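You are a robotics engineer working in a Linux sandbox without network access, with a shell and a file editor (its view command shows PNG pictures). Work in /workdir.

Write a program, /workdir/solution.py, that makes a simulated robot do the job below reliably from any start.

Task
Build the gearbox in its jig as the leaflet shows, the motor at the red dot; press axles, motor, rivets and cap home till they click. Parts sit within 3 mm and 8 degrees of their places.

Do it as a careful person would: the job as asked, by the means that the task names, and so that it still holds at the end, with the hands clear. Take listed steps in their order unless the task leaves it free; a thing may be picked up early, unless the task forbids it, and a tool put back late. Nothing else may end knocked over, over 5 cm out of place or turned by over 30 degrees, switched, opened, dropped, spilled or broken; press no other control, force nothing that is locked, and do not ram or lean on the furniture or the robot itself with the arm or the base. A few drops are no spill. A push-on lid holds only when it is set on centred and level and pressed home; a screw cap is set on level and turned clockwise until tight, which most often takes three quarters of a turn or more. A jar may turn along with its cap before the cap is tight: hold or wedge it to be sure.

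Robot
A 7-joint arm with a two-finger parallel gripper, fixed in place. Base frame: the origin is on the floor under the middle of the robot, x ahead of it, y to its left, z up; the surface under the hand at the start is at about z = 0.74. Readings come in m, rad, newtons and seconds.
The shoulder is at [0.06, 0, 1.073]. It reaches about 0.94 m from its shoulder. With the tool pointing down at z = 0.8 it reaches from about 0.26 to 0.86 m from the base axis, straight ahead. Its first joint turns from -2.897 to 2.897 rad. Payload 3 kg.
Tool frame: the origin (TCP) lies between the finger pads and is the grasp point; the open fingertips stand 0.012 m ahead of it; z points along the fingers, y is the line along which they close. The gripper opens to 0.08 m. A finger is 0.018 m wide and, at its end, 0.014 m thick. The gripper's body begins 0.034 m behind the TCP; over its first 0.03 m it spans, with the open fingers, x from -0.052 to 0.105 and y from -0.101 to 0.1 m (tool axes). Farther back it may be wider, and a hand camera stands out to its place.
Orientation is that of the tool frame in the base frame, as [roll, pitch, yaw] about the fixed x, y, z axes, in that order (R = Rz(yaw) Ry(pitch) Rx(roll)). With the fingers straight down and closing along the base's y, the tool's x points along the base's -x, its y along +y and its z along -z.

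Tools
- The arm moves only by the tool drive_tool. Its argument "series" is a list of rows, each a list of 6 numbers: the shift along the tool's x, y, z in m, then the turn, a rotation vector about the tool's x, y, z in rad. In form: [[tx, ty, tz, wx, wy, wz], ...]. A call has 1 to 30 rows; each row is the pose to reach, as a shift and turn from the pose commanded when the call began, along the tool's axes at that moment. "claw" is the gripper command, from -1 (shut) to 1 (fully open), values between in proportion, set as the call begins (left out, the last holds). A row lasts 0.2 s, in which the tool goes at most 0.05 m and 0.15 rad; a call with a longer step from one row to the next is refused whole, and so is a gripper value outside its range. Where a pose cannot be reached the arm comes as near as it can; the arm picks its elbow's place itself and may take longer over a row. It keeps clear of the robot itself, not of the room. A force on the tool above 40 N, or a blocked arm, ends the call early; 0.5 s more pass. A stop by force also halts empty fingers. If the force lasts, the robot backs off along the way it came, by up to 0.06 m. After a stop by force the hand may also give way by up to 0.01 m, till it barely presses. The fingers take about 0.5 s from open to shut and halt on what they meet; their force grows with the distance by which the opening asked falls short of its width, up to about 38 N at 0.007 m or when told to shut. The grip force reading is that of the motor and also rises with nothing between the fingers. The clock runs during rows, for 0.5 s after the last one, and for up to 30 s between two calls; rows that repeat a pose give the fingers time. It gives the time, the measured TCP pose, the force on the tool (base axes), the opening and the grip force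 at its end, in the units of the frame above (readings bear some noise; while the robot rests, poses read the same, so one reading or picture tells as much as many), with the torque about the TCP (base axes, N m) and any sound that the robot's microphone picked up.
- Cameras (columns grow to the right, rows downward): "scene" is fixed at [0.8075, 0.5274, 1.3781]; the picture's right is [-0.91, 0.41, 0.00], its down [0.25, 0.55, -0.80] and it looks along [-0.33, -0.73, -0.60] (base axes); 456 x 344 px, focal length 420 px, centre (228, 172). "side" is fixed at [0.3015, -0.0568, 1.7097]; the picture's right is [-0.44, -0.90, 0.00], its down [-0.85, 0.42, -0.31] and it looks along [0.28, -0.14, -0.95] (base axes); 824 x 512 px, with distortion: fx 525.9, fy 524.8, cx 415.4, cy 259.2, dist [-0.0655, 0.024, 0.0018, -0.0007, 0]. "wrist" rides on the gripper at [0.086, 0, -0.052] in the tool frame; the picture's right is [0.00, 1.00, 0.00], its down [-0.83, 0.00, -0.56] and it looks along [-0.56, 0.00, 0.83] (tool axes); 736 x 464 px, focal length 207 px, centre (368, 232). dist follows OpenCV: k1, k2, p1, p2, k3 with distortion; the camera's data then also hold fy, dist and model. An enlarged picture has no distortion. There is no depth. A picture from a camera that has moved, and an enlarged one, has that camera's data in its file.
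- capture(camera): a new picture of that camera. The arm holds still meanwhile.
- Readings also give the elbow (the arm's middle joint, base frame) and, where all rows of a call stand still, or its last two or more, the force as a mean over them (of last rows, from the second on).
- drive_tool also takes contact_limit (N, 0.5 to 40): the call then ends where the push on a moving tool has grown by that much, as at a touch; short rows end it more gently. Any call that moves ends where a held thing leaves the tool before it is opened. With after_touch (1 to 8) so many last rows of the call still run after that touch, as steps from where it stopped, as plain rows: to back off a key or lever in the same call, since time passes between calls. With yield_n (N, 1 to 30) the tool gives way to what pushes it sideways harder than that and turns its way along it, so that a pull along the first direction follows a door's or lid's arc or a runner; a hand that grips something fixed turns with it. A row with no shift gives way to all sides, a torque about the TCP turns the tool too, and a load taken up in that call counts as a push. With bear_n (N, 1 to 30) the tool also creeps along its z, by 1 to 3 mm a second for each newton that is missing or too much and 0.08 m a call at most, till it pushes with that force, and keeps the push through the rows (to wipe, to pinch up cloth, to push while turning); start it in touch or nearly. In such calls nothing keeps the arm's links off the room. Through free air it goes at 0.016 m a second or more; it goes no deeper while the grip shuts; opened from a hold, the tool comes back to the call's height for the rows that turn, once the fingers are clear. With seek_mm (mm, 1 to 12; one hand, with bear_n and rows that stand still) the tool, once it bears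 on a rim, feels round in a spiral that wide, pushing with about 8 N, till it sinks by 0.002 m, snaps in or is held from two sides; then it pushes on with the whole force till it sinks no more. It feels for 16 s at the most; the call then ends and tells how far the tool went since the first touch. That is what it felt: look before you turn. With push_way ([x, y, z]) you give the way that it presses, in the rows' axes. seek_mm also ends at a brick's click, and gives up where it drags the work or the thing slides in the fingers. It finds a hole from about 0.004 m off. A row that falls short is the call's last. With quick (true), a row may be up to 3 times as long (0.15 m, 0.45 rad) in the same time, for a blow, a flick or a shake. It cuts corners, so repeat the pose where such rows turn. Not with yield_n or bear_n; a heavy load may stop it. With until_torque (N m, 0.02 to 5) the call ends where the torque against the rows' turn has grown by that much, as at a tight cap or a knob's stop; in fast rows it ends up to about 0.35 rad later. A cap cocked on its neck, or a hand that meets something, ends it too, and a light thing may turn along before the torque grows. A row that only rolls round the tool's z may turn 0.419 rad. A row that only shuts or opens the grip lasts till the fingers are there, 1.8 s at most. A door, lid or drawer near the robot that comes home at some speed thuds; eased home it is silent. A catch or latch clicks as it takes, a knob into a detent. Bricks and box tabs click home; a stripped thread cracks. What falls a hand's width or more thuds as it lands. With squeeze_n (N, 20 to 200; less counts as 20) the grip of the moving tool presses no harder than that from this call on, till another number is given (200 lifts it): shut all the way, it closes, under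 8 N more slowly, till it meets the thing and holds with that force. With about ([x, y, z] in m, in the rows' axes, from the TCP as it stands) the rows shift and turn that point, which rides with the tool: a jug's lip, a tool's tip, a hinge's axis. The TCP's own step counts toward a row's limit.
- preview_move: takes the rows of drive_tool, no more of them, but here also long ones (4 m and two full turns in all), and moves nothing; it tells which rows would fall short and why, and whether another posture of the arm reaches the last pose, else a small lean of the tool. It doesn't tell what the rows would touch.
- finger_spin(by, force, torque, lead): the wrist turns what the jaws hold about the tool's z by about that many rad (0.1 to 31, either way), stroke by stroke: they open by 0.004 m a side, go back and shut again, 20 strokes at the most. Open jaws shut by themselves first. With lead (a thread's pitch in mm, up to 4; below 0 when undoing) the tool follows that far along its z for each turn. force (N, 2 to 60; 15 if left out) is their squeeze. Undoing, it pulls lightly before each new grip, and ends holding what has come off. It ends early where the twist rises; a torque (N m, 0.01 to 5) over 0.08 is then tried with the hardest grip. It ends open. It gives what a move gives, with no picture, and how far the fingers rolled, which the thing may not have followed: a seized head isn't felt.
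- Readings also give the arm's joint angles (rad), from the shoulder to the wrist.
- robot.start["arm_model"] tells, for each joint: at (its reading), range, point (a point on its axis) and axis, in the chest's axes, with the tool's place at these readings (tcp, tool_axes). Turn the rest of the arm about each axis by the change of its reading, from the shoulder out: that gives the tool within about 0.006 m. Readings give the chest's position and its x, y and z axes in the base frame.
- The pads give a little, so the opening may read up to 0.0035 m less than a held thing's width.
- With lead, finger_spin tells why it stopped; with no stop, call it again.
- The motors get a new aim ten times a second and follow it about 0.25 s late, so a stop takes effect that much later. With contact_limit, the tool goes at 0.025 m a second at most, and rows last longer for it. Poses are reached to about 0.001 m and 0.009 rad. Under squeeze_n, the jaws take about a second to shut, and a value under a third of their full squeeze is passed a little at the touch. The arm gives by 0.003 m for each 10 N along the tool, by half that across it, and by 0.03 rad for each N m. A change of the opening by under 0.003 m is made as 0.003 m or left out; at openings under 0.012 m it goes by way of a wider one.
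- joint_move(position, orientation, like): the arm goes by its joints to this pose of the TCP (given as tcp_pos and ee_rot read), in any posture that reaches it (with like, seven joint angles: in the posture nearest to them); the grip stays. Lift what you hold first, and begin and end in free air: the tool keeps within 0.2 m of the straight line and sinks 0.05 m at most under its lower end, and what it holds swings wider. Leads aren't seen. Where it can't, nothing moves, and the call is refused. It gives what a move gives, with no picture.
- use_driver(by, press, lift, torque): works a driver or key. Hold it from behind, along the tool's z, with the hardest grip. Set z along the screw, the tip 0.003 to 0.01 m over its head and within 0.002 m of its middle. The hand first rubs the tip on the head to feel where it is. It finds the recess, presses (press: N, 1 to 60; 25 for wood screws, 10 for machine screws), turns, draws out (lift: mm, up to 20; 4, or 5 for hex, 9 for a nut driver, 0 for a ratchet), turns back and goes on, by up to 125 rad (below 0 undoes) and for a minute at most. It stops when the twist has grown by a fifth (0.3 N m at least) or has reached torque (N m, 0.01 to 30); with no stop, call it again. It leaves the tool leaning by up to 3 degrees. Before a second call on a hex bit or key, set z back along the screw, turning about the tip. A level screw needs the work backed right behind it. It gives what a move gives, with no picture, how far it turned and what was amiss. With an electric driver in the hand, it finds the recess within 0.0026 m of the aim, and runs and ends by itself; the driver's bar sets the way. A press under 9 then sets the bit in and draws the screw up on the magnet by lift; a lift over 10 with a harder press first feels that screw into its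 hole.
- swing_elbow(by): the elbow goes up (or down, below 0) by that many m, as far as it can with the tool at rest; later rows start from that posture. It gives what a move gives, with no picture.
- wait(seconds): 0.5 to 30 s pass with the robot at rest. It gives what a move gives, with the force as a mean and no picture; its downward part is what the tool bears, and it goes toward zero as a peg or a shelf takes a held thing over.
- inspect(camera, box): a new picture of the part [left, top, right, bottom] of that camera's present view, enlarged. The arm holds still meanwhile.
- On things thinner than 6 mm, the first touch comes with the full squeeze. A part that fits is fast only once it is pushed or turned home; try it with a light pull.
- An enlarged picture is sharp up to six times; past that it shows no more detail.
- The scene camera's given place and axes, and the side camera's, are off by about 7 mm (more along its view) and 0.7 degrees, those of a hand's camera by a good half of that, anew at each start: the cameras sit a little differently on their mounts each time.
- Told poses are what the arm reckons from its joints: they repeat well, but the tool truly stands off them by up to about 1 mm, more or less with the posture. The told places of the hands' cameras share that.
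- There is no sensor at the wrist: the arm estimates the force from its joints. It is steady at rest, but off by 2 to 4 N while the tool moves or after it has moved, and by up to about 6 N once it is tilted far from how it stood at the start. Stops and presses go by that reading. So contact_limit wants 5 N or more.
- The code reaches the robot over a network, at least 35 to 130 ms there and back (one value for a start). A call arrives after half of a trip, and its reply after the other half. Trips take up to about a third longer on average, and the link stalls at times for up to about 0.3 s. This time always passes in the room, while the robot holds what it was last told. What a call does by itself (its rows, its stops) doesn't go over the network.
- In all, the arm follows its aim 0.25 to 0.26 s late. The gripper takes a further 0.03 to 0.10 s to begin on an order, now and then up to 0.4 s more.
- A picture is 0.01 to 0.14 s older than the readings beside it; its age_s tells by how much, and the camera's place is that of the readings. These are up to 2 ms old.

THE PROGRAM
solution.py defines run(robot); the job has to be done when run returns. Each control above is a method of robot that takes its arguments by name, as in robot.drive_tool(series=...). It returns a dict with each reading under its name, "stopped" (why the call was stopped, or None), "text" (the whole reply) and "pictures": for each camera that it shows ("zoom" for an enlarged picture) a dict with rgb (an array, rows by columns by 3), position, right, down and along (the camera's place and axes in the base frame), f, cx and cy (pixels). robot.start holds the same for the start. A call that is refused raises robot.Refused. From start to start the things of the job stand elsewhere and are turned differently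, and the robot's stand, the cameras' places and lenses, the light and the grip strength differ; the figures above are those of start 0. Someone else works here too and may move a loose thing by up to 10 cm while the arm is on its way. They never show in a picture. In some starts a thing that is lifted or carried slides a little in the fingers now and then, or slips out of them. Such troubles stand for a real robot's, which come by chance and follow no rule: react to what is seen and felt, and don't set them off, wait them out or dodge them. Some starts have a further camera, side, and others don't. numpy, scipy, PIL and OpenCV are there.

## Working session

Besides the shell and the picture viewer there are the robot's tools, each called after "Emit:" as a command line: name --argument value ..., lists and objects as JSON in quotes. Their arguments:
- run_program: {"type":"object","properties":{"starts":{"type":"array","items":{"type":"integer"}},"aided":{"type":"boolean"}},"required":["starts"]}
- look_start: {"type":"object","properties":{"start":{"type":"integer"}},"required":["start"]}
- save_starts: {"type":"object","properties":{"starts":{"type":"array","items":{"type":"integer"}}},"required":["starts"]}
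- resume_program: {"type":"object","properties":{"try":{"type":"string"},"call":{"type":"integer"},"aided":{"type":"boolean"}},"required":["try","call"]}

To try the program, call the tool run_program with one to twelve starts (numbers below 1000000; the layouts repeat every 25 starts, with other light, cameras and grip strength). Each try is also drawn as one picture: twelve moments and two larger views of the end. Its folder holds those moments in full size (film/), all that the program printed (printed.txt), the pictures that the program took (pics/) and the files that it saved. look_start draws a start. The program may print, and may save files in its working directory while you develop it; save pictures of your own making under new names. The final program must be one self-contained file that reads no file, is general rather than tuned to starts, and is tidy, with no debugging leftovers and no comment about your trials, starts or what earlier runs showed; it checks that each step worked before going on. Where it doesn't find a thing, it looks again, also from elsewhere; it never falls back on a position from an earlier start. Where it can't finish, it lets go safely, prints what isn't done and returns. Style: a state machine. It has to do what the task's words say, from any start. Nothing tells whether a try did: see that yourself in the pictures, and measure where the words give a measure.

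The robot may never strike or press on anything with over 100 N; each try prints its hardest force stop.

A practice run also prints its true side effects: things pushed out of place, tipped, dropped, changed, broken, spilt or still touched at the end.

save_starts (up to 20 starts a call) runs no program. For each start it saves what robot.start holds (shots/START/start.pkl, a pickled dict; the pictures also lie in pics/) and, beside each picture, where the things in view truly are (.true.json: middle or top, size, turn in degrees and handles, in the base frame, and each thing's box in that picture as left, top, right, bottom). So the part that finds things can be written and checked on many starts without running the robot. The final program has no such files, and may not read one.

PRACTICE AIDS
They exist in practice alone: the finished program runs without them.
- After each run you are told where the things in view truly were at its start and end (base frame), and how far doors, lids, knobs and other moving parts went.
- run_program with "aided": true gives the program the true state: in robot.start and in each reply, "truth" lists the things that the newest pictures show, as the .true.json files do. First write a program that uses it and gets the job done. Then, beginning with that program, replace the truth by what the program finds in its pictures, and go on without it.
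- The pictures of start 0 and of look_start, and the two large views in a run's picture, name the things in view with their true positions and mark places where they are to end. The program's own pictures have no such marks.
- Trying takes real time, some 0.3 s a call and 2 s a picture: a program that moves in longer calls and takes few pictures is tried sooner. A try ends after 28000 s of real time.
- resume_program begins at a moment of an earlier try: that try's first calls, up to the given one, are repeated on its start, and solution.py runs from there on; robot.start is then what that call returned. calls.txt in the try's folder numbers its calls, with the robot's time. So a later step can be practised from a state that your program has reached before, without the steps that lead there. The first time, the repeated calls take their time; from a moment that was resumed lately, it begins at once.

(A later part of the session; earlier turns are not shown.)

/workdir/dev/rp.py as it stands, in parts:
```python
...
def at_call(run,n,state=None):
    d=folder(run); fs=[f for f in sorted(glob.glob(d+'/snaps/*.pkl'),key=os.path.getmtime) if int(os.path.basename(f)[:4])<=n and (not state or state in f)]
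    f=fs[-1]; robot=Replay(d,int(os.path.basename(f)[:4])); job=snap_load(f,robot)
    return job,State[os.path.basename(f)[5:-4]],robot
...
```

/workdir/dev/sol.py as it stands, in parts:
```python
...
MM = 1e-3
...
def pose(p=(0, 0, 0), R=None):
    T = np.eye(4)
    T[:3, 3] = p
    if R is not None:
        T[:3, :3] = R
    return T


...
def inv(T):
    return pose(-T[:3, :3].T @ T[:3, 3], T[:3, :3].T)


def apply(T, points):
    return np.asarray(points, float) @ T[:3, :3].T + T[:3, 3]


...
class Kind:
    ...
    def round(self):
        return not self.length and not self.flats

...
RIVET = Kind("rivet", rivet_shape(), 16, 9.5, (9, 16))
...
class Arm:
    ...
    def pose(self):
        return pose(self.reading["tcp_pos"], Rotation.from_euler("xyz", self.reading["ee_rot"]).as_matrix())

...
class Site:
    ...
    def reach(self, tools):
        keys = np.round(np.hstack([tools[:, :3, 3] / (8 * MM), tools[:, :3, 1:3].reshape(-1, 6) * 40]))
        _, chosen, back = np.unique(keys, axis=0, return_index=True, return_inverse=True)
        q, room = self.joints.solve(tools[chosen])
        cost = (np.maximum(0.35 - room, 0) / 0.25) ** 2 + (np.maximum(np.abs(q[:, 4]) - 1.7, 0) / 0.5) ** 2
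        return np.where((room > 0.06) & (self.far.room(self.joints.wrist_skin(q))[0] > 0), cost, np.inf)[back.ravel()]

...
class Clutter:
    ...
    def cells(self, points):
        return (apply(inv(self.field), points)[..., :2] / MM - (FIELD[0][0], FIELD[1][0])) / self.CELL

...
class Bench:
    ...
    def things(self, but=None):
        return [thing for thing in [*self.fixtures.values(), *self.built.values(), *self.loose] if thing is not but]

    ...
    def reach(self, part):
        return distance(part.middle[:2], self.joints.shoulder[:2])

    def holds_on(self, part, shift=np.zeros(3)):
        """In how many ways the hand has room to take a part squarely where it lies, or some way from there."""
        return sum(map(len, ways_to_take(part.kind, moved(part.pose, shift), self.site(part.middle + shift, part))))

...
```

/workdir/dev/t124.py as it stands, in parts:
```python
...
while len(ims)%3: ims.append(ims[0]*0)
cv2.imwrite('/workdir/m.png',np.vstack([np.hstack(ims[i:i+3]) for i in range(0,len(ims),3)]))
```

Emit:
run_program --starts '[700,701,702,703,704,705,706,707,708,709,710,711]'

```text
start 700: the program ran to its end; ended at 1046 s after 602 calls; force stops 0; side effects: none; picture: runs/055_start700/film.png
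truly, at the start (base frame, m): grey gear case middle [0.498, -0.107, 0.757], turned 71.0 degrees; white gear middle [0.76, -0.104, 0.758], turned -89.0 degrees; white gear middle [0.761, -0.154, 0.758], turned -89.0 degrees; white gear middle [0.762, -0.204, 0.758], turned -89.0 degrees; orange output gear middle [0.688, -0.258, 0.762], turned -163.0 degrees; long red sleeve middle [0.619, -0.008, 0.756], turned -57.0 degrees; middle yellow sleeve middle [0.729, -0.353, 0.752], turned -143.0 degrees; short blue sleeve middle [0.755, -0.36, 0.75], turned -95.0 degrees; blue top plate middle [0.569, -0.345, 0.75], turned -91.0 degrees; black feed roller middle [0.693, -0.087, 0.752], turned -121.0 degrees; small motor middle [0.643, -0.067, 0.751], turned 91.0 degrees; black push rivet middle [0.493, -0.217, 0.745], turned -80.0 degrees; black push rivet middle [0.812, -0.291, 0.745], turned -42.0 degrees; black push rivet middle [0.586, -0.424, 0.745], turned -89.0 degrees; black push rivet middle [0.407, -0.381, 0.745], turned -155.0 degrees; green shaft cap middle [0.643, -0.383, 0.75], turned -6.0 degrees
truly, at the end (base frame, m): grey gear case middle [0.62, 0.048, 0.765], turned -90.0 degrees; white gear middle [0.621, 0.078, 0.762], turned -29.0 degrees; white gear middle [0.62, 0.054, 0.766], turned -29.0 degrees; white gear middle [0.62, 0.03, 0.77], turned -29.0 degrees; orange output gear middle [0.621, 0.006, 0.786], turned -147.0 degrees; long red sleeve middle [0.62, 0.078, 0.773], turned 22.0 degrees; middle yellow sleeve middle [0.62, 0.054, 0.775], turned -69.0 degrees; short blue sleeve middle [0.621, 0.03, 0.777], turned -1.0 degrees; blue top plate middle [0.621, 0.048, 0.783], turned -90.0 degrees; black feed roller middle [0.621, 0.006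, 0.791], turned -76.0 degrees; steel axle middle [0.62, 0.03, 0.769], turned -29.0 degrees; small motor middle [0.62, 0.101, 0.772], turned -89.0 degrees; black push rivet middle [0.641, 0.108, 0.784], turned 0.0 degrees; black push rivet middle [0.599, 0.108, 0.784], turned -133.0 degrees; black push rivet middle [0.599, -0.013, 0.784], turned 135.0 degrees; black push rivet middle [0.641, -0.013, 0.784], turned 10.0 degrees
The gearbox is built.
built 20 cpu 180 MB 245 {'SEARCH': 0, 'LOCATE': 25, 'PICK': 29, 'PRESS': 10}

start 701: the program ran to its end; ended at 1512 s after 849 calls; force stops 0; side effects: none; picture: runs/055_start701/film.png
truly, at the start (base frame, m): grey gear case middle [0.462, 0.252, 0.757], turned -137.0 degrees; white gear middle [0.656, 0.511, 0.758], turned -45.0 degrees; white gear middle [0.691, 0.476, 0.758], turned -45.0 degrees; white gear middle [0.727, 0.44, 0.758], turned -45.0 degrees; orange output gear middle [0.762, 0.405, 0.77], turned -45.0 degrees; long red sleeve middle [0.837, 0.356, 0.754], turned 160.0 degrees; middle yellow sleeve middle [0.633, 0.411, 0.752], turned -148.0 degrees; short blue sleeve middle [0.723, 0.324, 0.75], turned 23.0 degrees; blue top plate middle [0.71, 0.185, 0.75], turned -47.0 degrees; black feed roller middle [0.604, 0.181, 0.746], turned 57.0 degrees; small motor middle [0.584, 0.56, 0.748], turned -15.0 degrees; black push rivet middle [0.653, 0.147, 0.745], turned -164.0 degrees; black push rivet middle [0.536, 0.422, 0.746], turned -148.0 degrees; black push rivet middle [0.356, 0.448, 0.745], turned -130.0 degrees; black push rivet middle [0.591, 0.315, 0.745], turned -152.0 degrees; green shaft cap middle [0.86, 0.216, 0.744], turned 169.0 degrees
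truly, at the end (base frame, m): grey gear case middle [0.441, 0.507, 0.765], turned -45.0 degrees; white gear middle [0.42, 0.529, 0.762], turned 31.0 degrees; white gear middle [0.436, 0.512, 0.766], turned 13.0 degrees; white gear middle [0.453, 0.495, 0.77], turned 2.0 degrees; orange output gear middle [0.47, 0.478, 0.786], turned -31.0 degrees; long red sleeve middle [0.42, 0.529, 0.773], turned -104.0 degrees; middle yellow sleeve middle [0.437, 0.512, 0.775], turned -75.0 degrees; short blue sleeve middle [0.453, 0.495, 0.777], turned -147.0 degrees; blue top plate middle [0.441, 0.507, 0.783], turned -45.0 degrees; black feed roller middle [0.47, 0.478, 0.791], turned 84.0 degrees; steel axle middle [0.453, 0.495, 0.769], turned 16.0 degrees; small motor middle [0.403, 0.545, 0.772], turned 135.0 degrees; black push rivet middle [0.498, 0.479, 0.784], turned -31.0 degrees; black push rivet middle [0.413, 0.565, 0.784], turned 15.0 degrees; black push rivet middle [0.383, 0.535, 0.784], turned -120.0 degrees; black push rivet middle [0.469, 0.45, 0.784], turned -150.0 degrees
The gearbox is built.
built 20 cpu 309 MB 331 {'SEARCH': 5, 'LOCATE': 36, 'PICK': 39, 'PRESS': 10}

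start 702: the program ran to its end; ended at 1070 s after 623 calls; force stops 0; side effects: none; picture: runs/055_start702/film.png
truly, at the start (base frame, m): grey gear case middle [0.282, -0.402, 0.757], turned 112.0 degrees; white gear middle [0.511, -0.585, 0.758], turned -135.0 degrees; white gear middle [0.475, -0.621, 0.758], turned -135.0 degrees; white gear middle [0.44, -0.656, 0.758], turned -135.0 degrees; orange output gear middle [0.376, -0.67, 0.762], turned 91.0 degrees; long red sleeve middle [0.372, -0.371, 0.748], turned -127.0 degrees; middle yellow sleeve middle [0.459, -0.692, 0.746], turned 52.0 degrees; short blue sleeve middle [0.344, -0.563, 0.75], turned 80.0 degrees; blue top plate middle [0.193, -0.562, 0.75], turned -132.0 degrees; black feed roller middle [0.096, -0.609, 0.746], turned 161.0 degrees; small motor middle [0.489, -0.486, 0.748], turned 64.0 degrees; black push rivet middle [0.219, -0.765, 0.745], turned 113.0 degrees; black push rivet middle [0.242, -0.679, 0.751], turned 33.0 degrees; black push rivet middle [0.405, -0.594, 0.751], turned -74.0 degrees; black push rivet middle [0.425, -0.543, 0.751], turned 12.0 degrees; green shaft cap middle [0.142, -0.703, 0.744], turned 88.0 degrees
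truly, at the end (base frame, m): grey gear case middle [0.507, -0.37, 0.765], turned -135.0 degrees; white gear middle [0.529, -0.349, 0.762], turned -90.0 degrees; white gear middle [0.512, -0.366, 0.766], turned -75.0 degrees; white gear middle [0.495, -0.383, 0.77], turned -75.0 degrees; orange output gear middle [0.478, -0.4, 0.786], turned 106.0 degrees; long red sleeve middle [0.529, -0.349, 0.773], turned -55.0 degrees; middle yellow sleeve middle [0.512, -0.366, 0.775], turned 107.0 degrees; short blue sleeve middle [0.495, -0.383, 0.777], turned 150.0 degrees; blue top plate middle [0.507, -0.37, 0.783], turned -135.0 degrees; black feed roller middle [0.478, -0.4, 0.791], turned -169.0 degrees; steel axle middle [0.495, -0.383, 0.769], turned -75.0 degrees; small motor middle [0.545, -0.332, 0.772], turned -135.0 degrees; black push rivet middle [0.48, -0.428, 0.784], turned -60.0 degrees; black push rivet middle [0.45, -0.398, 0.784], turned 180.0 degrees; black push rivet middle [0.565, -0.342, 0.784], turned -16.0 degrees; black push rivet middle [0.535, -0.312, 0.784], turned -177.0 degrees
The gearbox is built.
built 20 cpu 199 MB 299 {'SEARCH': 1, 'LOCATE': 26, 'PICK': 30, 'PRESS': 10}

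start 703: the program ran to its end; ended at 1120 s after 625 calls; force stops 1, the hardest at 40 N; side effects: none; picture: runs/055_start703/film.png
truly, at the start (base frame, m): grey gear case middle [0.379, 0.345, 0.757], turned -10.0 degrees; white gear middle [0.656, 0.511, 0.758], turned -45.0 degrees; white gear middle [0.691, 0.476, 0.758], turned -45.0 degrees; white gear middle [0.727, 0.44, 0.758], turned -45.0 degrees; orange output gear middle [0.747, 0.378, 0.762], turned 11.0 degrees; long red sleeve middle [0.458, 0.604, 0.748], turned 175.0 degrees; middle yellow sleeve middle [0.817, 0.296, 0.752], turned -142.0 degrees; short blue sleeve middle [0.582, 0.112, 0.744], turned 4.0 degrees; blue top plate middle [0.666, 0.21, 0.75], turned -45.0 degrees; black feed roller middle [0.465, 0.208, 0.746], turned 39.0 degrees; small motor middle [0.492, 0.475, 0.757], turned 159.0 degrees; black push rivet middle [0.858, 0.25, 0.745], turned 83.0 degrees; black push rivet middle [0.798, 0.194, 0.745], turned -28.0 degrees; black push rivet middle [0.537, 0.184, 0.745], turned -39.0 degrees; black push rivet middle [0.494, 0.268, 0.745], turned 44.0 degrees; green shaft cap middle [0.559, 0.271, 0.744], turned 20.0 degrees
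truly, at the end (base frame, m): grey gear case middle [0.44, 0.508, 0.765], turned -45.0 degrees; white gear middle [0.419, 0.529, 0.762], turned 31.0 degrees; white gear middle [0.436, 0.512, 0.766], turned 7.0 degrees; white gear middle [0.453, 0.495, 0.77], turned 16.0 degrees; orange output gear middle [0.47, 0.478, 0.786], turned 22.0 degrees; long red sleeve middle [0.419, 0.529, 0.773], turned -121.0 degrees; middle yellow sleeve middle [0.436, 0.512, 0.775], turned -52.0 degrees; short blue sleeve middle [0.453, 0.495, 0.777], turned -26.0 degrees; blue top plate middle [0.44, 0.508, 0.783], turned -45.0 degrees; black feed roller middle [0.47, 0.478, 0.791], turned 54.0 degrees; steel axle middle [0.453, 0.495, 0.769], turned 15.0 degrees; small motor middle [0.403, 0.545, 0.772], turned 135.0 degrees; black push rivet middle [0.383, 0.536, 0.784], turned 121.0 degrees; black push rivet middle [0.498, 0.48, 0.784], turned -5.0 degrees; black push rivet middle [0.468, 0.45, 0.784], turned -80.0 degrees; black push rivet middle [0.412, 0.565, 0.784], turned 66.0 degrees
The gearbox is built.
built 20 cpu 218 MB 248 {'SEARCH': 0, 'LOCATE': 26, 'PICK': 30, 'PRESS': 10}

start 704: the program ran to its end; ended at 1399 s after 760 calls; force stops 0; side effects: none; picture: runs/055_start704/film.png
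truly, at the start (base frame, m): grey gear case middle [0.337, 0.323, 0.757], turned 146.0 degrees; white gear middle [0.656, 0.511, 0.758], turned -45.0 degrees; white gear middle [0.691, 0.476, 0.758], turned -45.0 degrees; white gear middle [0.727, 0.44, 0.758], turned -45.0 degrees; orange output gear middle [0.796, 0.328, 0.762], turned 87.0 degrees; long red sleeve middle [0.535, 0.553, 0.748], turned 19.0 degrees; short blue sleeve middle [0.593, 0.537, 0.744], turned 48.0 degrees; blue top plate middle [0.649, 0.152, 0.75], turned -41.0 degrees; black feed roller middle [0.816, 0.398, 0.751], turned 86.0 degrees; small motor middle [0.555, 0.381, 0.748], turned 83.0 degrees; black push rivet middle [0.544, 0.506, 0.745], turned -168.0 degrees; green shaft cap middle [0.579, 0.309, 0.744], turned -35.0 degrees; plate rest middle [0.649, 0.152, 0.744], turned -41.0 degrees; beige parts board middle [0.705, 0.384, 0.749], turned -45.0 degrees
truly, at the end (base frame, m): grey gear case middle [0.44, 0.508, 0.765], turned -45.0 degrees; white gear middle [0.419, 0.529, 0.762], turned 15.0 degrees; white gear middle [0.436, 0.512, 0.766], turned 0.0 degrees; white gear middle [0.453, 0.495, 0.77], turned 7.0 degrees; orange output gear middle [0.47, 0.478, 0.786], turned 97.0 degrees; long red sleeve middle [0.419, 0.529, 0.773], turned 112.0 degrees; blue top plate middle [0.441, 0.508, 0.783], turned -45.0 degrees; black feed roller middle [0.471, 0.479, 0.791], turned 135.0 degrees; steel axle middle [0.453, 0.495, 0.769], turned 15.0 degrees; small motor middle [0.403, 0.545, 0.772], turned 135.0 degrees; black push rivet middle [0.498, 0.48, 0.784], turned -1.0 degrees; black push rivet middle [0.383, 0.536, 0.784], turned -122.0 degrees; black push rivet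 middle [0.412, 0.565, 0.784], turned -31.0 degrees; black push rivet middle [0.468, 0.45, 0.784], turned -89.0 degrees; green shaft cap middle [0.47, 0.478, 0.802], turned -21.0 degrees; grease pot middle [0.521, 0.638, 0.761], turned -33.0 degrees
The gearbox is built.
built 20 cpu 243 MB 314 {'SEARCH': 2, 'LOCATE': 33, 'PICK': 35, 'PRESS': 10}

start 705: the program ran to its end; ended at 1284 s after 761 calls; force stops 0; side effects: none; picture: runs/055_start705/film.png
truly, at the start (base frame, m): grey gear case middle [0.47, 0.316, 0.757], turned -161.0 degrees; white gear middle [0.616, 0.548, 0.758], turned -46.0 degrees; white gear middle [0.651, 0.513, 0.758], turned -46.0 degrees; white gear middle [0.686, 0.477, 0.758], turned -46.0 degrees; orange output gear middle [0.754, 0.435, 0.762], turned -21.0 degrees; long red sleeve middle [0.743, 0.301, 0.754], turned -149.0 degrees; middle yellow sleeve middle [0.677, 0.385, 0.752], turned 136.0 degrees; short blue sleeve middle [0.43, 0.512, 0.752], turned -142.0 degrees; blue top plate middle [0.615, 0.185, 0.75], turned -44.0 degrees; black feed roller middle [0.599, 0.44, 0.752], turned -48.0 degrees; small motor middle [0.582, 0.49, 0.754], turned -73.0 degrees; black push rivet middle [0.39, 0.244, 0.745], turned -47.0 degrees; black push rivet middle [0.457, 0.488, 0.753], turned -42.0 degrees; black push rivet middle [0.604, 0.307, 0.745], turned -162.0 degrees; black push rivet middle [0.327, 0.398, 0.745], turned 44.0 degrees; green shaft cap middle [0.677, 0.241, 0.744], turned 129.0 degrees
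truly, at the end (base frame, m): grey gear case middle [0.405, 0.543, 0.765], turned -45.0 degrees; white gear middle [0.383, 0.565, 0.762], turned 14.0 degrees; white gear middle [0.4, 0.548, 0.766], turned -1.0 degrees; white gear middle [0.418, 0.531, 0.77], turned 14.0 degrees; orange output gear middle [0.435, 0.514, 0.786], turned 6.0 degrees; long red sleeve middle [0.384, 0.564, 0.773], turned -19.0 degrees; middle yellow sleeve middle [0.401, 0.548, 0.775], turned -150.0 degrees; short blue sleeve middle [0.417, 0.53, 0.777], turned 140.0 degrees; blue top plate middle [0.405, 0.544, 0.783], turned -45.0 degrees; black feed roller middle [0.435, 0.514, 0.791], turned -48.0 degrees; steel axle middle [0.418, 0.531, 0.769], turned -2.0 degrees; small motor middle [0.367, 0.581, 0.772], turned -47.0 degrees; black push rivet middle [0.433, 0.486, 0.784], turned -89.0 degrees; black push rivet middle [0.377, 0.601, 0.784], turned 102.0 degrees; black push rivet middle [0.462, 0.515, 0.784], turned 0.0 degrees; black push rivet middle [0.347, 0.571, 0.784], turned -107.0 degrees
The gearbox is built.
built 20 cpu 208 MB 302 {'SEARCH': 1, 'LOCATE': 34, 'PICK': 37, 'PRESS': 10}

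start 706: the program ran to its end; ended at 1613 s after 884 calls; force stops 0; side effects: none; picture: runs/055_start706/film.png
truly, at the start (base frame, m): grey gear case middle [0.435, 0.009, 0.757], turned -18.0 degrees; white gear middle [0.775, -0.052, 0.758], turned -90.0 degrees; white gear middle [0.775, -0.102, 0.758], turned -90.0 degrees; white gear middle [0.775, -0.152, 0.758], turned -90.0 degrees; orange output gear middle [0.775, -0.202, 0.77], turned -90.0 degrees; long red sleeve middle [0.739, -0.057, 0.754], turned -73.0 degrees; middle yellow sleeve middle [0.521, -0.327, 0.746], turned -129.0 degrees; short blue sleeve middle [0.542, -0.038, 0.744], turned -16.0 degrees; blue top plate middle [0.583, -0.271, 0.75], turned -91.0 degrees; black feed roller middle [0.792, -0.301, 0.752], turned 94.0 degrees; small motor middle [0.696, 0.023, 0.748], turned -124.0 degrees; black push rivet middle [0.641, -0.243, 0.751], turned -77.0 degrees; black push rivet middle [0.587, -0.146, 0.745], turned 50.0 degrees; black push rivet middle [0.826, -0.144, 0.745], turned -138.0 degrees; black push rivet middle [0.765, 0.056, 0.745], turned -110.0 degrees; green shaft cap middle [0.4, -0.134, 0.744], turned 111.0 degrees
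truly, at the end (base frame, m): grey gear case middle [0.62, 0.097, 0.765], turned -90.0 degrees; white gear middle [0.621, 0.127, 0.762], turned -43.0 degrees; white gear middle [0.62, 0.103, 0.766], turned -48.0 degrees; white gear middle [0.62, 0.079, 0.77], turned -31.0 degrees; orange output gear middle [0.62, 0.055, 0.786], turned -75.0 degrees; long red sleeve middle [0.62, 0.127, 0.773], turned 22.0 degrees; middle yellow sleeve middle [0.62, 0.103, 0.775], turned -24.0 degrees; short blue sleeve middle [0.62, 0.079, 0.777], turned 36.0 degrees; blue top plate middle [0.62, 0.098, 0.783], turned -90.0 degrees; black feed roller middle [0.447, 0.25, 0.746], turned 138.0 degrees; steel axle middle [0.62, 0.103, 0.769], turned -30.0 degrees; steel axle middle [0.62, 0.079, 0.769], turned -30.0 degrees; small motor middle [0.62, 0.15, 0.772], turned 90.0 degrees; black push rivet middle [0.641, 0.158, 0.784], turned -3.0 degrees; black push rivet middle [0.599, 0.037, 0.784], turned 165.0 degrees; black push rivet middle [0.826, -0.144, 0.745], turned -138.0 degrees
Not built in: rivet, roller, cap
built 17 cpu 380 MB 322 {'SEARCH': 13, 'LOCATE': 49, 'PICK': 30, 'PRESS': 8}

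start 707: the program ran to its end; ended at 1449 s after 792 calls; force stops 0; side effects: none; picture: runs/055_start707/film.png
truly, at the start (base frame, m): grey gear case middle [0.469, -0.097, 0.757], turned 69.0 degrees; white gear middle [0.775, -0.102, 0.758], turned -90.0 degrees; white gear middle [0.775, -0.152, 0.758], turned -90.0 degrees; white gear middle [0.775, -0.202, 0.758], turned -90.0 degrees; orange output gear middle [0.802, -0.285, 0.762], turned -93.0 degrees; long red sleeve middle [0.813, -0.362, 0.748], turned -111.0 degrees; middle yellow sleeve middle [0.695, -0.429, 0.746], turned -94.0 degrees; short blue sleeve middle [0.817, -0.418, 0.744], turned -6.0 degrees; blue top plate middle [0.496, -0.328, 0.75], turned -62.0 degrees; black feed roller middle [0.584, -0.176, 0.746], turned -95.0 degrees; small motor middle [0.752, -0.017, 0.748], turned 136.0 degrees; black push rivet middle [0.603, -0.276, 0.745], turned -89.0 degrees; black push rivet middle [0.441, -0.201, 0.745], turned 78.0 degrees; black push rivet middle [0.658, -0.343, 0.751], turned -138.0 degrees; black push rivet middle [0.694, 0.011, 0.745], turned -127.0 degrees; green shaft cap middle [0.526, 0.068, 0.744], turned -58.0 degrees
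truly, at the end (base frame, m): grey gear case middle [0.62, 0.048, 0.765], turned -90.0 degrees; white gear middle [0.62, 0.077, 0.762], turned -30.0 degrees; white gear middle [0.62, 0.054, 0.766], turned -30.0 degrees; white gear middle [0.62, 0.03, 0.77], turned -31.0 degrees; orange output gear middle [0.621, 0.006, 0.786], turned -77.0 degrees; long red sleeve middle [0.62, 0.078, 0.773], turned -43.0 degrees; middle yellow sleeve middle [0.62, 0.054, 0.775], turned 45.0 degrees; short blue sleeve middle [0.62, 0.03, 0.777], turned -8.0 degrees; blue top plate middle [0.62, 0.047, 0.783], turned -90.0 degrees; black feed roller middle [0.621, 0.006, 0.791], turned -97.0 degrees; steel axle middle [0.62, 0.03, 0.769], turned -30.0 degrees; small motor middle [0.62, 0.101, 0.772], turned 90.0 degrees; black push rivet middle [0.599, -0.013, 0.784], turned -124.0 degrees; black push rivet middle [0.641, 0.108, 0.784], turned 25.0 degrees; black push rivet middle [0.641, -0.013, 0.784], turned -14.0 degrees; black push rivet middle [0.599, 0.108, 0.784], turned 180.0 degrees
The gearbox is built.
built 20 cpu 373 MB 313 {'SEARCH': 4, 'LOCATE': 30, 'PICK': 33, 'PRESS': 10}

start 708: the program ran to its end; ended at 1268 s after 708 calls; force stops 0; side effects: none; picture: runs/055_start708/film.png
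truly, at the start (base frame, m): grey gear case middle [0.396, -0.176, 0.757], turned 59.0 degrees; white gear middle [0.784, -0.06, 0.758], turned -91.0 degrees; white gear middle [0.783, -0.11, 0.758], turned -91.0 degrees; white gear middle [0.783, -0.16, 0.758], turned -91.0 degrees; orange output gear middle [0.752, -0.232, 0.762], turned 100.0 degrees; long red sleeve middle [0.694, 0.121, 0.748], turned 79.0 degrees; middle yellow sleeve middle [0.611, -0.385, 0.746], turned 100.0 degrees; blue top plate middle [0.57, -0.273, 0.75], turned -90.0 degrees; black feed roller middle [0.635, -0.15, 0.75], turned -125.0 degrees; small motor middle [0.631, 0.013, 0.756], turned -114.0 degrees; black push rivet middle [0.633, -0.352, 0.745], turned 155.0 degrees; black push rivet middle [0.764, 0.068, 0.745], turned 54.0 degrees; black push rivet middle [0.559, -0.147, 0.745], turned -36.0 degrees; black push rivet middle [0.518, -0.391, 0.745], turned 142.0 degrees; green shaft cap middle [0.702, -0.277, 0.75], turned 63.0 degrees; plate rest middle [0.57, -0.273, 0.744], turned -90.0 degrees
truly, at the end (base frame, m): grey gear case middle [0.62, 0.097, 0.765], turned -90.0 degrees; white gear middle [0.62, 0.127, 0.762], turned -46.0 degrees; white gear middle [0.62, 0.103, 0.766], turned -37.0 degrees; white gear middle [0.62, 0.079, 0.77], turned -32.0 degrees; orange output gear middle [0.62, 0.055, 0.786], turned 113.0 degrees; long red sleeve middle [0.62, 0.127, 0.773], turned 134.0 degrees; middle yellow sleeve middle [0.62, 0.103, 0.775], turned -135.0 degrees; blue top plate middle [0.62, 0.097, 0.783], turned -90.0 degrees; black feed roller middle [0.62, 0.055, 0.791], turned -125.0 degrees; steel axle middle [0.62, 0.079, 0.769], turned -30.0 degrees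; small motor middle [0.62, 0.15, 0.772], turned -92.0 degrees; black push rivet middle [0.641, 0.037, 0.784], turned -15.0 degrees; black push rivet middle [0.641, 0.158, 0.784], turned 30.0 degrees; black push rivet middle [0.599, 0.037, 0.784], turned -126.0 degrees; black push rivet middle [0.599, 0.158, 0.784], turned 164.0 degrees; green shaft cap middle [0.62, 0.055, 0.802], turned 92.0 degrees
The gearbox is built.
built 20 cpu 244 MB 315 {'SEARCH': 2, 'LOCATE': 29, 'PICK': 33, 'PRESS': 10}

start 709: the program ran to its end; ended at 1110 s after 648 calls; force stops 0; side effects: none; picture: runs/055_start709/film.png
truly, at the start (base frame, m): grey gear case middle [0.464, 0.002, 0.757], turned 43.0 degrees; white gear middle [0.775, -0.002, 0.758], turned -90.0 degrees; white gear middle [0.775, -0.052, 0.758], turned -90.0 degrees; white gear middle [0.775, -0.102, 0.758], turned -90.0 degrees; orange output gear middle [0.754, -0.189, 0.762], turned 112.0 degrees; long red sleeve middle [0.829, 0.167, 0.748], turned -61.0 degrees; middle yellow sleeve middle [0.639, -0.335, 0.746], turned -90.0 degrees; short blue sleeve middle [0.529, 0.105, 0.744], turned -28.0 degrees; blue top plate middle [0.452, -0.194, 0.75], turned -98.0 degrees; black feed roller middle [0.723, -0.276, 0.752], turned -83.0 degrees; small motor middle [0.726, 0.034, 0.752], turned 90.0 degrees; black push rivet middle [0.567, -0.289, 0.745], turned -7.0 degrees; black push rivet middle [0.528, -0.195, 0.745], turned 155.0 degrees; black push rivet middle [0.478, -0.292, 0.745], turned -83.0 degrees; black push rivet middle [0.778, 0.12, 0.745], turned -102.0 degrees; green shaft cap middle [0.707, 0.08, 0.744], turned 60.0 degrees
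truly, at the end (base frame, m): grey gear case middle [0.62, 0.148, 0.765], turned -90.0 degrees; white gear middle [0.621, 0.178, 0.762], turned -45.0 degrees; white gear middle [0.62, 0.154, 0.766], turned -45.0 degrees; white gear middle [0.621, 0.13, 0.77], turned -52.0 degrees; orange output gear middle [0.62, 0.106, 0.786], turned 150.0 degrees; long red sleeve middle [0.621, 0.178, 0.773], turned 74.0 degrees; middle yellow sleeve middle [0.621, 0.154, 0.775], turned 60.0 degrees; short blue sleeve middle [0.621, 0.13, 0.777], turned -1.0 degrees; blue top plate middle [0.621, 0.148, 0.783], turned -90.0 degrees; black feed roller middle [0.62, 0.106, 0.791], turned -23.0 degrees; steel axle middle [0.62, 0.13, 0.769], turned -45.0 degrees; small motor middle [0.62, 0.201, 0.772], turned -91.0 degrees; black push rivet middle [0.599, 0.087, 0.784], turned -138.0 degrees; black push rivet middle [0.641, 0.208, 0.784], turned 6.0 degrees; black push rivet middle [0.641, 0.087, 0.784], turned -45.0 degrees; black push rivet middle [0.599, 0.208, 0.784], turned -135.0 degrees
The gearbox is built.
built 20 cpu 200 MB 300 {'SEARCH': 1, 'LOCATE': 27, 'PICK': 31, 'PRESS': 10}

start 710: the program ran to its end; ended at 1422 s after 798 calls; force stops 0; side effects: none; picture: runs/055_start710/film.png
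truly, at the start (base frame, m): grey gear case middle [0.9, 0.278, 0.757], turned 50.0 degrees; white gear middle [0.656, 0.511, 0.758], turned -45.0 degrees; white gear middle [0.691, 0.476, 0.758], turned -45.0 degrees; white gear middle [0.727, 0.44, 0.758], turned -45.0 degrees; orange output gear middle [0.745, 0.355, 0.762], turned 40.0 degrees; long red sleeve middle [0.56, 0.538, 0.748], turned 144.0 degrees; middle yellow sleeve middle [0.495, 0.197, 0.746], turned 33.0 degrees; short blue sleeve middle [0.502, 0.372, 0.744], turned 133.0 degrees; blue top plate middle [0.655, 0.181, 0.75], turned -22.0 degrees; black feed roller middle [0.55, 0.311, 0.746], turned -81.0 degrees; small motor middle [0.54, 0.503, 0.748], turned 44.0 degrees; black push rivet middle [0.596, 0.6, 0.745], turned 25.0 degrees; black push rivet middle [0.774, 0.316, 0.751], turned -36.0 degrees; black push rivet middle [0.599, 0.362, 0.746], turned -99.0 degrees; black push rivet middle [0.493, 0.589, 0.745], turned -123.0 degrees; green shaft cap middle [0.803, 0.284, 0.75], turned -153.0 degrees
truly, at the end (base frame, m): grey gear case middle [0.44, 0.508, 0.765], turned -45.0 degrees; white gear middle [0.419, 0.529, 0.762], turned 7.0 degrees; white gear middle [0.436, 0.512, 0.766], turned 15.0 degrees; white gear middle [0.453, 0.495, 0.77], turned 14.0 degrees; orange output gear middle [0.469, 0.478, 0.786], turned 54.0 degrees; long red sleeve middle [0.419, 0.529, 0.773], turned 20.0 degrees; short blue sleeve middle [0.453, 0.495, 0.777], turned -24.0 degrees; blue top plate middle [0.44, 0.508, 0.783], turned -45.0 degrees; black feed roller middle [0.47, 0.478, 0.791], turned -74.0 degrees; steel axle middle [0.453, 0.495, 0.769], turned 15.0 degrees; small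 motor middle [0.403, 0.545, 0.772], turned -45.0 degrees; black push rivet middle [0.382, 0.536, 0.784], turned -119.0 degrees; black push rivet middle [0.498, 0.48, 0.784], turned 0.0 degrees; black push rivet middle [0.412, 0.565, 0.784], turned 105.0 degrees; black push rivet middle [0.468, 0.45, 0.784], turned -30.0 degrees; green shaft cap middle [0.469, 0.478, 0.802], turned -108.0 degrees
The gearbox is built.
built 20 cpu 257 MB 305 {'SEARCH': 3, 'LOCATE': 33, 'PICK': 38, 'PRESS': 10}

start 711: the program ran to its end; ended at 1238 s after 682 calls; force stops 0; side effects: none; picture: runs/055_start711/film.png
truly, at the start (base frame, m): grey gear case middle [0.453, 0.066, 0.757], turned 119.0 degrees; white gear middle [0.775, -0.002, 0.758], turned -90.0 degrees; white gear middle [0.775, -0.052, 0.758], turned -90.0 degrees; white gear middle [0.775, -0.102, 0.758], turned -90.0 degrees; orange output gear middle [0.747, -0.168, 0.762], turned -121.0 degrees; long red sleeve middle [0.826, -0.315, 0.748], turned 86.0 degrees; middle yellow sleeve middle [0.716, -0.32, 0.746], turned -176.0 degrees; short blue sleeve middle [0.464, -0.115, 0.744], turned -107.0 degrees; blue top plate middle [0.492, -0.228, 0.75], turned -84.0 degrees; black feed roller middle [0.623, -0.332, 0.746], turned -167.0 degrees; small motor middle [0.715, 0.08, 0.748], turned -173.0 degrees; black push rivet middle [0.715, -0.064, 0.751], turned -66.0 degrees; black push rivet middle [0.819, -0.197, 0.748], turned 8.0 degrees; black push rivet middle [0.587, 0.014, 0.745], turned 140.0 degrees; black push rivet middle [0.417, -0.124, 0.745], turned -162.0 degrees; green shaft cap middle [0.797, -0.163, 0.75], turned -85.0 degrees
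truly, at the end (base frame, m): grey gear case middle [0.62, 0.148, 0.765], turned -90.0 degrees; white gear middle [0.62, 0.177, 0.762], turned -41.0 degrees; white gear middle [0.621, 0.154, 0.766], turned -45.0 degrees; white gear middle [0.62, 0.13, 0.77], turned -30.0 degrees; orange output gear middle [0.62, 0.106, 0.787], turned -91.0 degrees; long red sleeve middle [0.62, 0.178, 0.773], turned 164.0 degrees; middle yellow sleeve middle [0.62, 0.153, 0.775], turned -43.0 degrees; blue top plate middle [0.62, 0.148, 0.783], turned -90.0 degrees; black feed roller middle [0.621, 0.106, 0.791], turned -79.0 degrees; steel axle middle [0.62, 0.13, 0.769], turned -30.0 degrees; small motor middle [0.62, 0.201, 0.772], turned 90.0 degrees; black push rivet middle [0.641, 0.208, 0.784], turned 30.0 degrees; black push rivet middle [0.641, 0.087, 0.784], turned 165.0 degrees; black push rivet middle [0.599, 0.208, 0.784], turned -137.0 degrees; black push rivet middle [0.599, 0.087, 0.784], turned -125.0 degrees; green shaft cap middle [0.62, 0.106, 0.802], turned -56.0 degrees
The gearbox is built.
built 20 cpu 339 MB 250 {'SEARCH': 0, 'LOCATE': 30, 'PICK': 34, 'PRESS': 10}
```

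```bash
cd /workdir; python dev/an.py 055_start706 | cut -c1-900; grep -E "SURVEY|SEARCH->" runs/055_start706/trace.txt | cut -c1-600
```

```text
== 055_start706 
30 case: L30(.73 t0) seat0.2,4/4 CARRY44>SEARCH SEARCH46 L64(.73 t0) seat0.2,0/0 
84 axle: L84(.71 t0) seat0.0,0/0 P16 * L111(.72 t0) seat0.0,0/0 A123(h.87 d1.1 r0 g.74) P16 * L137(.71 t0) seat0.0,0/0 INSERT152>SEARCH SEARCH154 L172(.67 t0) home0.0,0/0 P18 * L190(.70 t0) seat0.0,0/0 P17 * 
213 white gear: L213(.82 t0) seat0.6,0/0 L233(.84 t0) seat0.6,0/0 CARRY244>SEARCH SEARCH245 L263(.33 t90)>SEARCH SEARCH267 L285(.80 t0) seat0.6,0/0 L305(.84 t0) seat0.6,0/0 
325 output gear: L325(.78 t0) seat0.0,0/0 
345 motor: L345(0.19 t90)>SEARCH SEARCH349 L367(.69 t91) holder8.4,45/46 L385(.64 t0) seat0.8,0/0 C(0.0 1.4 0.6) home1.5,0/0 P14 * 
419 red sleeve: L419(.90 t0) seat0.1,4/4 
439 yellow sleeve: L439(.83 t0) seat0.0,0/0 
460 blue sleeve: L460(.94 t0) seat0.2,0/0 A472(h.94 d1.3 r0 g.72) 
480 roller: L480(.85 t0) upright3.1,4/4 
496 rivet: L496(.77 t90) noplan L500(.80 t90) lying11.1,0/0 L515(.79 t90) noplan L519(.78 t90) noplan 
523 plate: L523(.85 t0) seat0.2,0/0 
543 rivet: L543(.79 t90) lying11.3,0/0 L558(.79 t90) holder8.0,52/38 L577(.77 t0) seat0.3,0/0 P17 * L600(.77 t90) seat6.0,48/42 C(0.0 1.1 0.4) home0.7,0/0 P16 * L635(.78 t90) seat5.8,50/40 CARRY646>SEARCH SEARCH648 L666(.72 t90) lying10.0,0/0 L682(.81 t90) seat5.4,50/40 C(0.0 1.2 0.3) home0.7,0/0 P17 * L716(.77 t89) noplan L720(.79 t90) noplan L724(.78 t90) noplan L728(.76 t90) noplan L732( t90)>SEARCH SEARCH732 SEARCH750 L768(.78 t90) noplan L772(.76 t90) noplan L776(.75 t90) noplan L780(.77 t90) noplan L784( t90)>SEARCH SEARCH784 L802(.37 t90)>SEARCH SEARCH806 SEARCH824 L845(.78 t90) noplan L849(.79 t90) noplan L853(.78 t90) noplan L857(.78 t90) noplan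 L861( t90)>SEARCH SEARCH861 L879(.03 t90)>SEARCH SEARCH883
[0] SURVEY->CHOOSE  axle[-18 -58  22]; axle[-126  -58   23]; axle[-90 -58  22]; axle[-54 -58  22]; case[-187 -286   18]; plate[  93 -137   11]; output gear[24 55 27].89; white gear[-25  55  18].78; white gear[-125   55   20].77; white gear[-74  55  18].77; roller[125  74  10].98; cap[ -44 -320    5].99; red sleeve[-120   19   15].94; yellow sleeve[ 148 -199    7].91; blue sleeve[-140 -179    6].97; motor[-201  -24    9].73; rivet[ -32 -133    5].55; rivet[ 66 -79  11].54; rivet[-233   45    6].44; rivet[-34 105   6].11 fix=[ 4.48 -0.59 -3.98][-0.15  0.14  0.24] q3=1.00 cpu=26.8 t=29
[46] SEARCH->CHOOSE case b=[-207.95 -229.19   64.77] t1 axle[-18 -58  22]; axle[-126  -58   23]; axle[-90 -58  22]; axle[-54 -58  22]; plate[  93 -137   11]; output gear[24 55 27].89; white gear[-25  55  18].78; white gear[-125   55   20].77; white gear[-74  55  18].77; roller[125  74  10].98; cap[ -44 -320    5].99; red sleeve[-120   19   15].94; yellow sleeve[ 148 -199    7].91; blue sleeve[-140 -179    6].97; motor[-201  -24    9].73; rivet[ -32 -133    5].55; rivet[ 66 -79  11].54; rivet[-234   45    6]; rivet[-34 105   5]; case[-194 -264   18] fix=[ 4.48 -0.59 -3.98][-0.15  0.14  0.24] q3
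[154] SEARCH->CHOOSE axle b=[-258.05 -100.25   44.93] t0 seat[ 1.15 16.15  0.2 ] axle[-18 -58  22]; plate[  93 -137   11]; output gear[24 55 27].89; white gear[-25  55  18].78; white gear[-125   55   20].77; white gear[-74  55  18].77; roller[125  74  10].98; cap[ -44 -320    5].99; red sleeve[-120   19   15].94; yellow sleeve[ 148 -199    7].91; blue sleeve[-140 -179    6].97; motor[-201  -24    9].73; rivet[ -32 -133    5].55; rivet[ 66 -79  11].54; rivet[-234   45    6]; rivet[-34 105   5]; axle[-257 -100   29] fix=[ 4.48 -0.59 -3.98][-0.15  0.14  0.24] q3=0.35 cpu=4.7 t=289
[245] SEARCH->CHOOSE white gear b=[-75.32  54.16  53.78] t0 plate[  93 -137   11]; output gear[24 55 27].89; white gear[-25  55  18].78; roller[125  74  10].98; cap[ -44 -320    5].99; red sleeve[-120   19   15].94; yellow sleeve[ 148 -199    7].91; blue sleeve[-140 -179    6].97; motor[-201  -24    9].73; rivet[ -32 -133    5].55; rivet[ 66 -79  11].54; rivet[-234   45    6]; rivet[-34 105   5]; white gear[-236    6   16].14 fix=[ 4.48 -0.59 -3.98][-0.15  0.14  0.24] q3=0.41 cpu=7.2 t=445
[267] SEARCH->CHOOSE white gear b=[-236.44    5.66   16.03] t90 plate[  93 -137   11]; output gear[24 55 27].89; white gear[-25  55  18].78; roller[125  74  10].98; cap[ -44 -320    5].99; red sleeve[-120   19   15].94; yellow sleeve[ 148 -199    7].91; blue sleeve[-140 -179    6].97; motor[-201  -24    9].73; rivet[ -32 -133    5].55; rivet[ 66 -79  11].54; rivet[-234   45    6]; rivet[-34 105   5]; white gear[-76  54  19].78 fix=[ 4.48 -0.59 -3.98][-0.15  0.14  0.24] q3=0.78 cpu=6.7 t=498
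[349] SEARCH->CHOOSE motor b=[-200.79  -24.2     8.85] t90 plate[  93 -137   11]; roller[125  74  10].98; cap[ -44 -320    5].99; red sleeve[-120   19   15].94; yellow sleeve[ 148 -199    7].91; blue sleeve[-140 -179    6].97; rivet[ -32 -133    5].55; rivet[ 66 -79  11].54; rivet[-234   45    6]; rivet[-34 105   5]; motor[-243    4    8].62 fix=[ 4.48 -0.59 -3.98][-0.15  0.14  0.24] q3=0.74 cpu=8.4 t=643
[648] SEARCH->CHOOSE rivet b=[-156.53 -116.13   54.37] t35 roller[-428 -274    7]; cap[ -44 -320    5].99; rivet[-34 105   5]; rivet[-108 -120    5].48 fix=[ 4.48 -0.59 -3.98][-0.15  0.14  0.24] q3=0.72 cpu=6.7 t=1193
[732] SEARCH->CHOOSE rivet b=[-34.23 105.59   5.14] t90 roller[-428 -274    7]; cap[ -44 -320    5].99 fix=[ 4.48 -0.59 -3.98][-0.15  0.14  0.24] q3=0.37 cpu=6.5 t=1350
[750] SEARCH->CHOOSE rivet b=[-34.23 105.59   5.14] t90 roller[-428 -274    7]; cap[ -44 -320    5].99; rivet[-34 106   5].08 fix=[ 4.48 -0.59 -3.98][-0.15  0.14  0.24] q3=0.77 cpu=6.0 t=1380
[784] SEARCH->CHOOSE rivet b=[-34.39 105.34   5.3 ] t90 roller[-428 -274    7]; cap[ -44 -320    5].99; rivet[-264 -135    5].12 fix=[ 4.48 -0.59 -3.98][-0.15  0.14  0.24] q3=0.58 cpu=6.4 t=1451
[806] SEARCH->CHOOSE rivet b=[-263.64 -134.65    4.57] t90 roller[-428 -274    7]; cap[ -44 -320    5].99 fix=[ 4.48 -0.59 -3.98][-0.15  0.14  0.24] q3=0.81 cpu=6.6 t=1488
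[824] SEARCH->CHOOSE rivet b=[-263.64 -134.65    4.57] t90 roller[-428 -274    7]; cap[ -44 -320    5].99; rivet[-34 106   5].04 fix=[ 4.48 -0.59 -3.98][-0.15  0.14  0.24] q3=0.27 cpu=5.7 t=1526
[861] SEARCH->CHOOSE rivet b=[-34.3  105.26   5.41] t90 roller[-428 -274    7]; cap[ -44 -320    5].99; rivet[-255 -134    3].07 fix=[ 4.48 -0.59 -3.98][-0.15  0.14  0.24] q3=0.06 cpu=6.0 t=1595
[883] SEARCH->FINISH rivet b=[-254.56 -133.9     3.06] t90 roller[-428 -274    7]; cap[ -44 -320    5].99 fix=[ 4.48 -0.59 -3.98][-0.15  0.14  0.24] q3=0.16 cpu=0.0 t=1609
```

View /workdir/runs/055_start706/film.png

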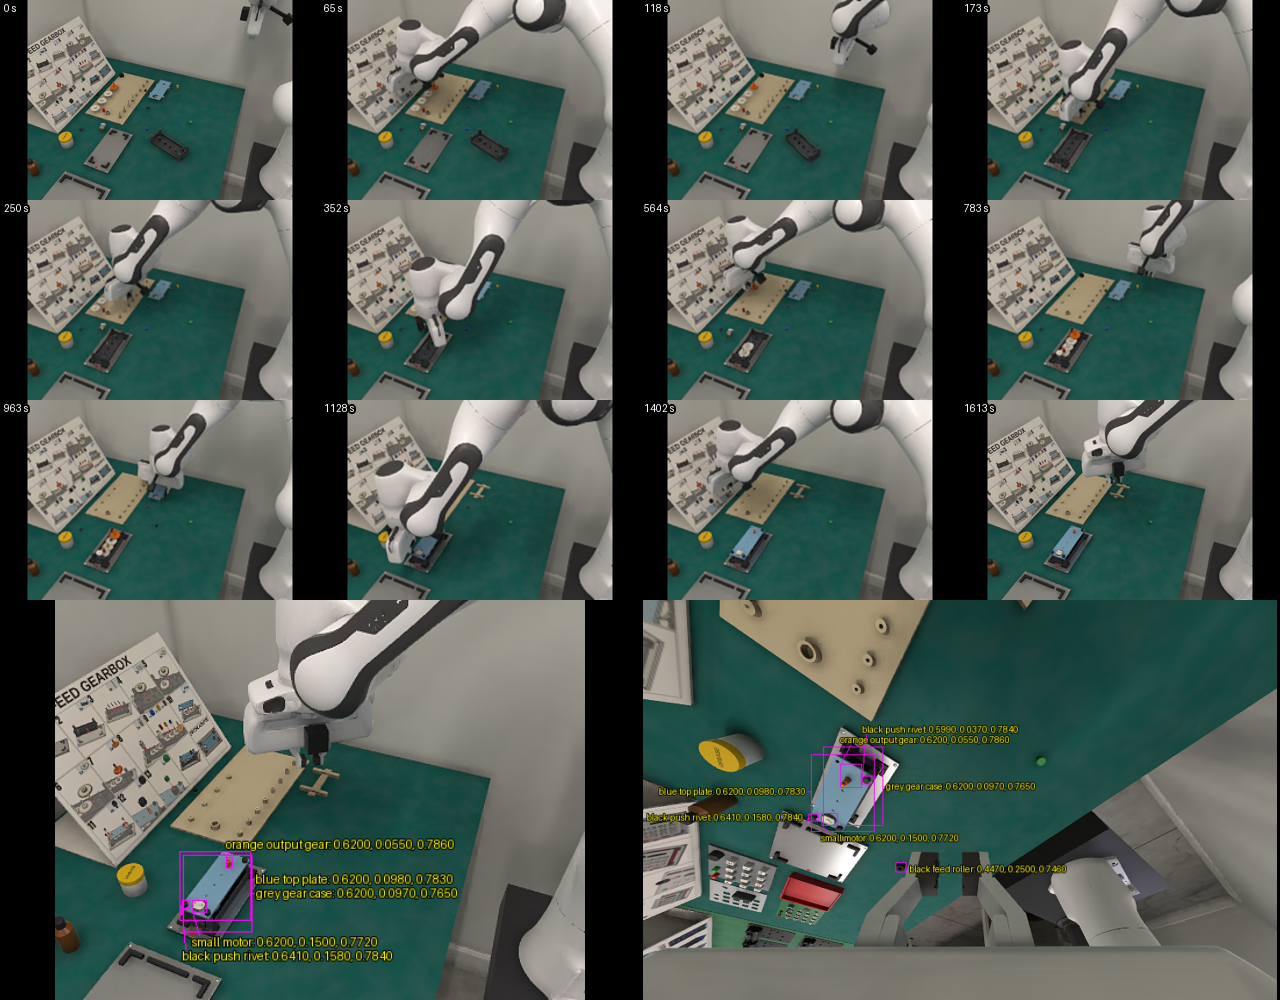

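```bash
cd /workdir/dev; cat > t127.py <<'E'
from dims import *
import sys
ims=[]
for run,n in [a.split(':') for a in sys.argv[1:]]:
    job,st,robot=at_call(run,int(n)); b=job.bench
    H=b.clutter.heights; im=cv2.applyColorMap(np.uint8(np.clip(H/MM*2,0,255)),cv2.COLORMAP_TURBO); im[H==0]=0
    im=cv2.resize(im,None,fx=4,fy=4,interpolation=cv2.INTER_NEAREST)
    for t in b.things():
        for bl in t.blocks:
            c=(b.clutter.cells(bl)+0.5)*4; cv2.polylines(im,[cv2.convexHull(np.int32(c))],True,(255,255,255),1)
    im=im[::-1][:330].copy(); cv2.putText(im,f'{run}:{n}',(5,320),0,0.6,(0,255,255),1); ims.append(im)
    print(run,n,st,[ (p.kind.name,np.round(apply(inv(b.field),p.middle)/MM),np.round(p.pose[:3,2]@b.field[:3,:3],2),round(b.reach(p),3),b.holds_on(p)) for p in b.loose if p.kind is RIVET and apply(inv(b.field),p.middle)[1]>0.09])
cv2.imwrite('/workdir/m.png',np.vstack(ims))
E
ls -d ../runs/*start6 ../runs/*06; python t127.py 055_start706:30 055_start706:500 050_start506:30
```

```text
../runs/021_start6
../runs/037_start206
../runs/041_start306
../runs/050_start506
../runs/055_start706
055_start706 30 State.LOCATE [('rivet', array([-34., 105.,   5.]), array([-0.74, -0.68,  0.01]), 0.779, 0)]
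055_start706 500 State.LOCATE [('rivet', array([-34., 106.,   5.]), array([-0.74, -0.67,  0.  ]), 0.779, 0)]
050_start506 30 State.LOCATE []
```

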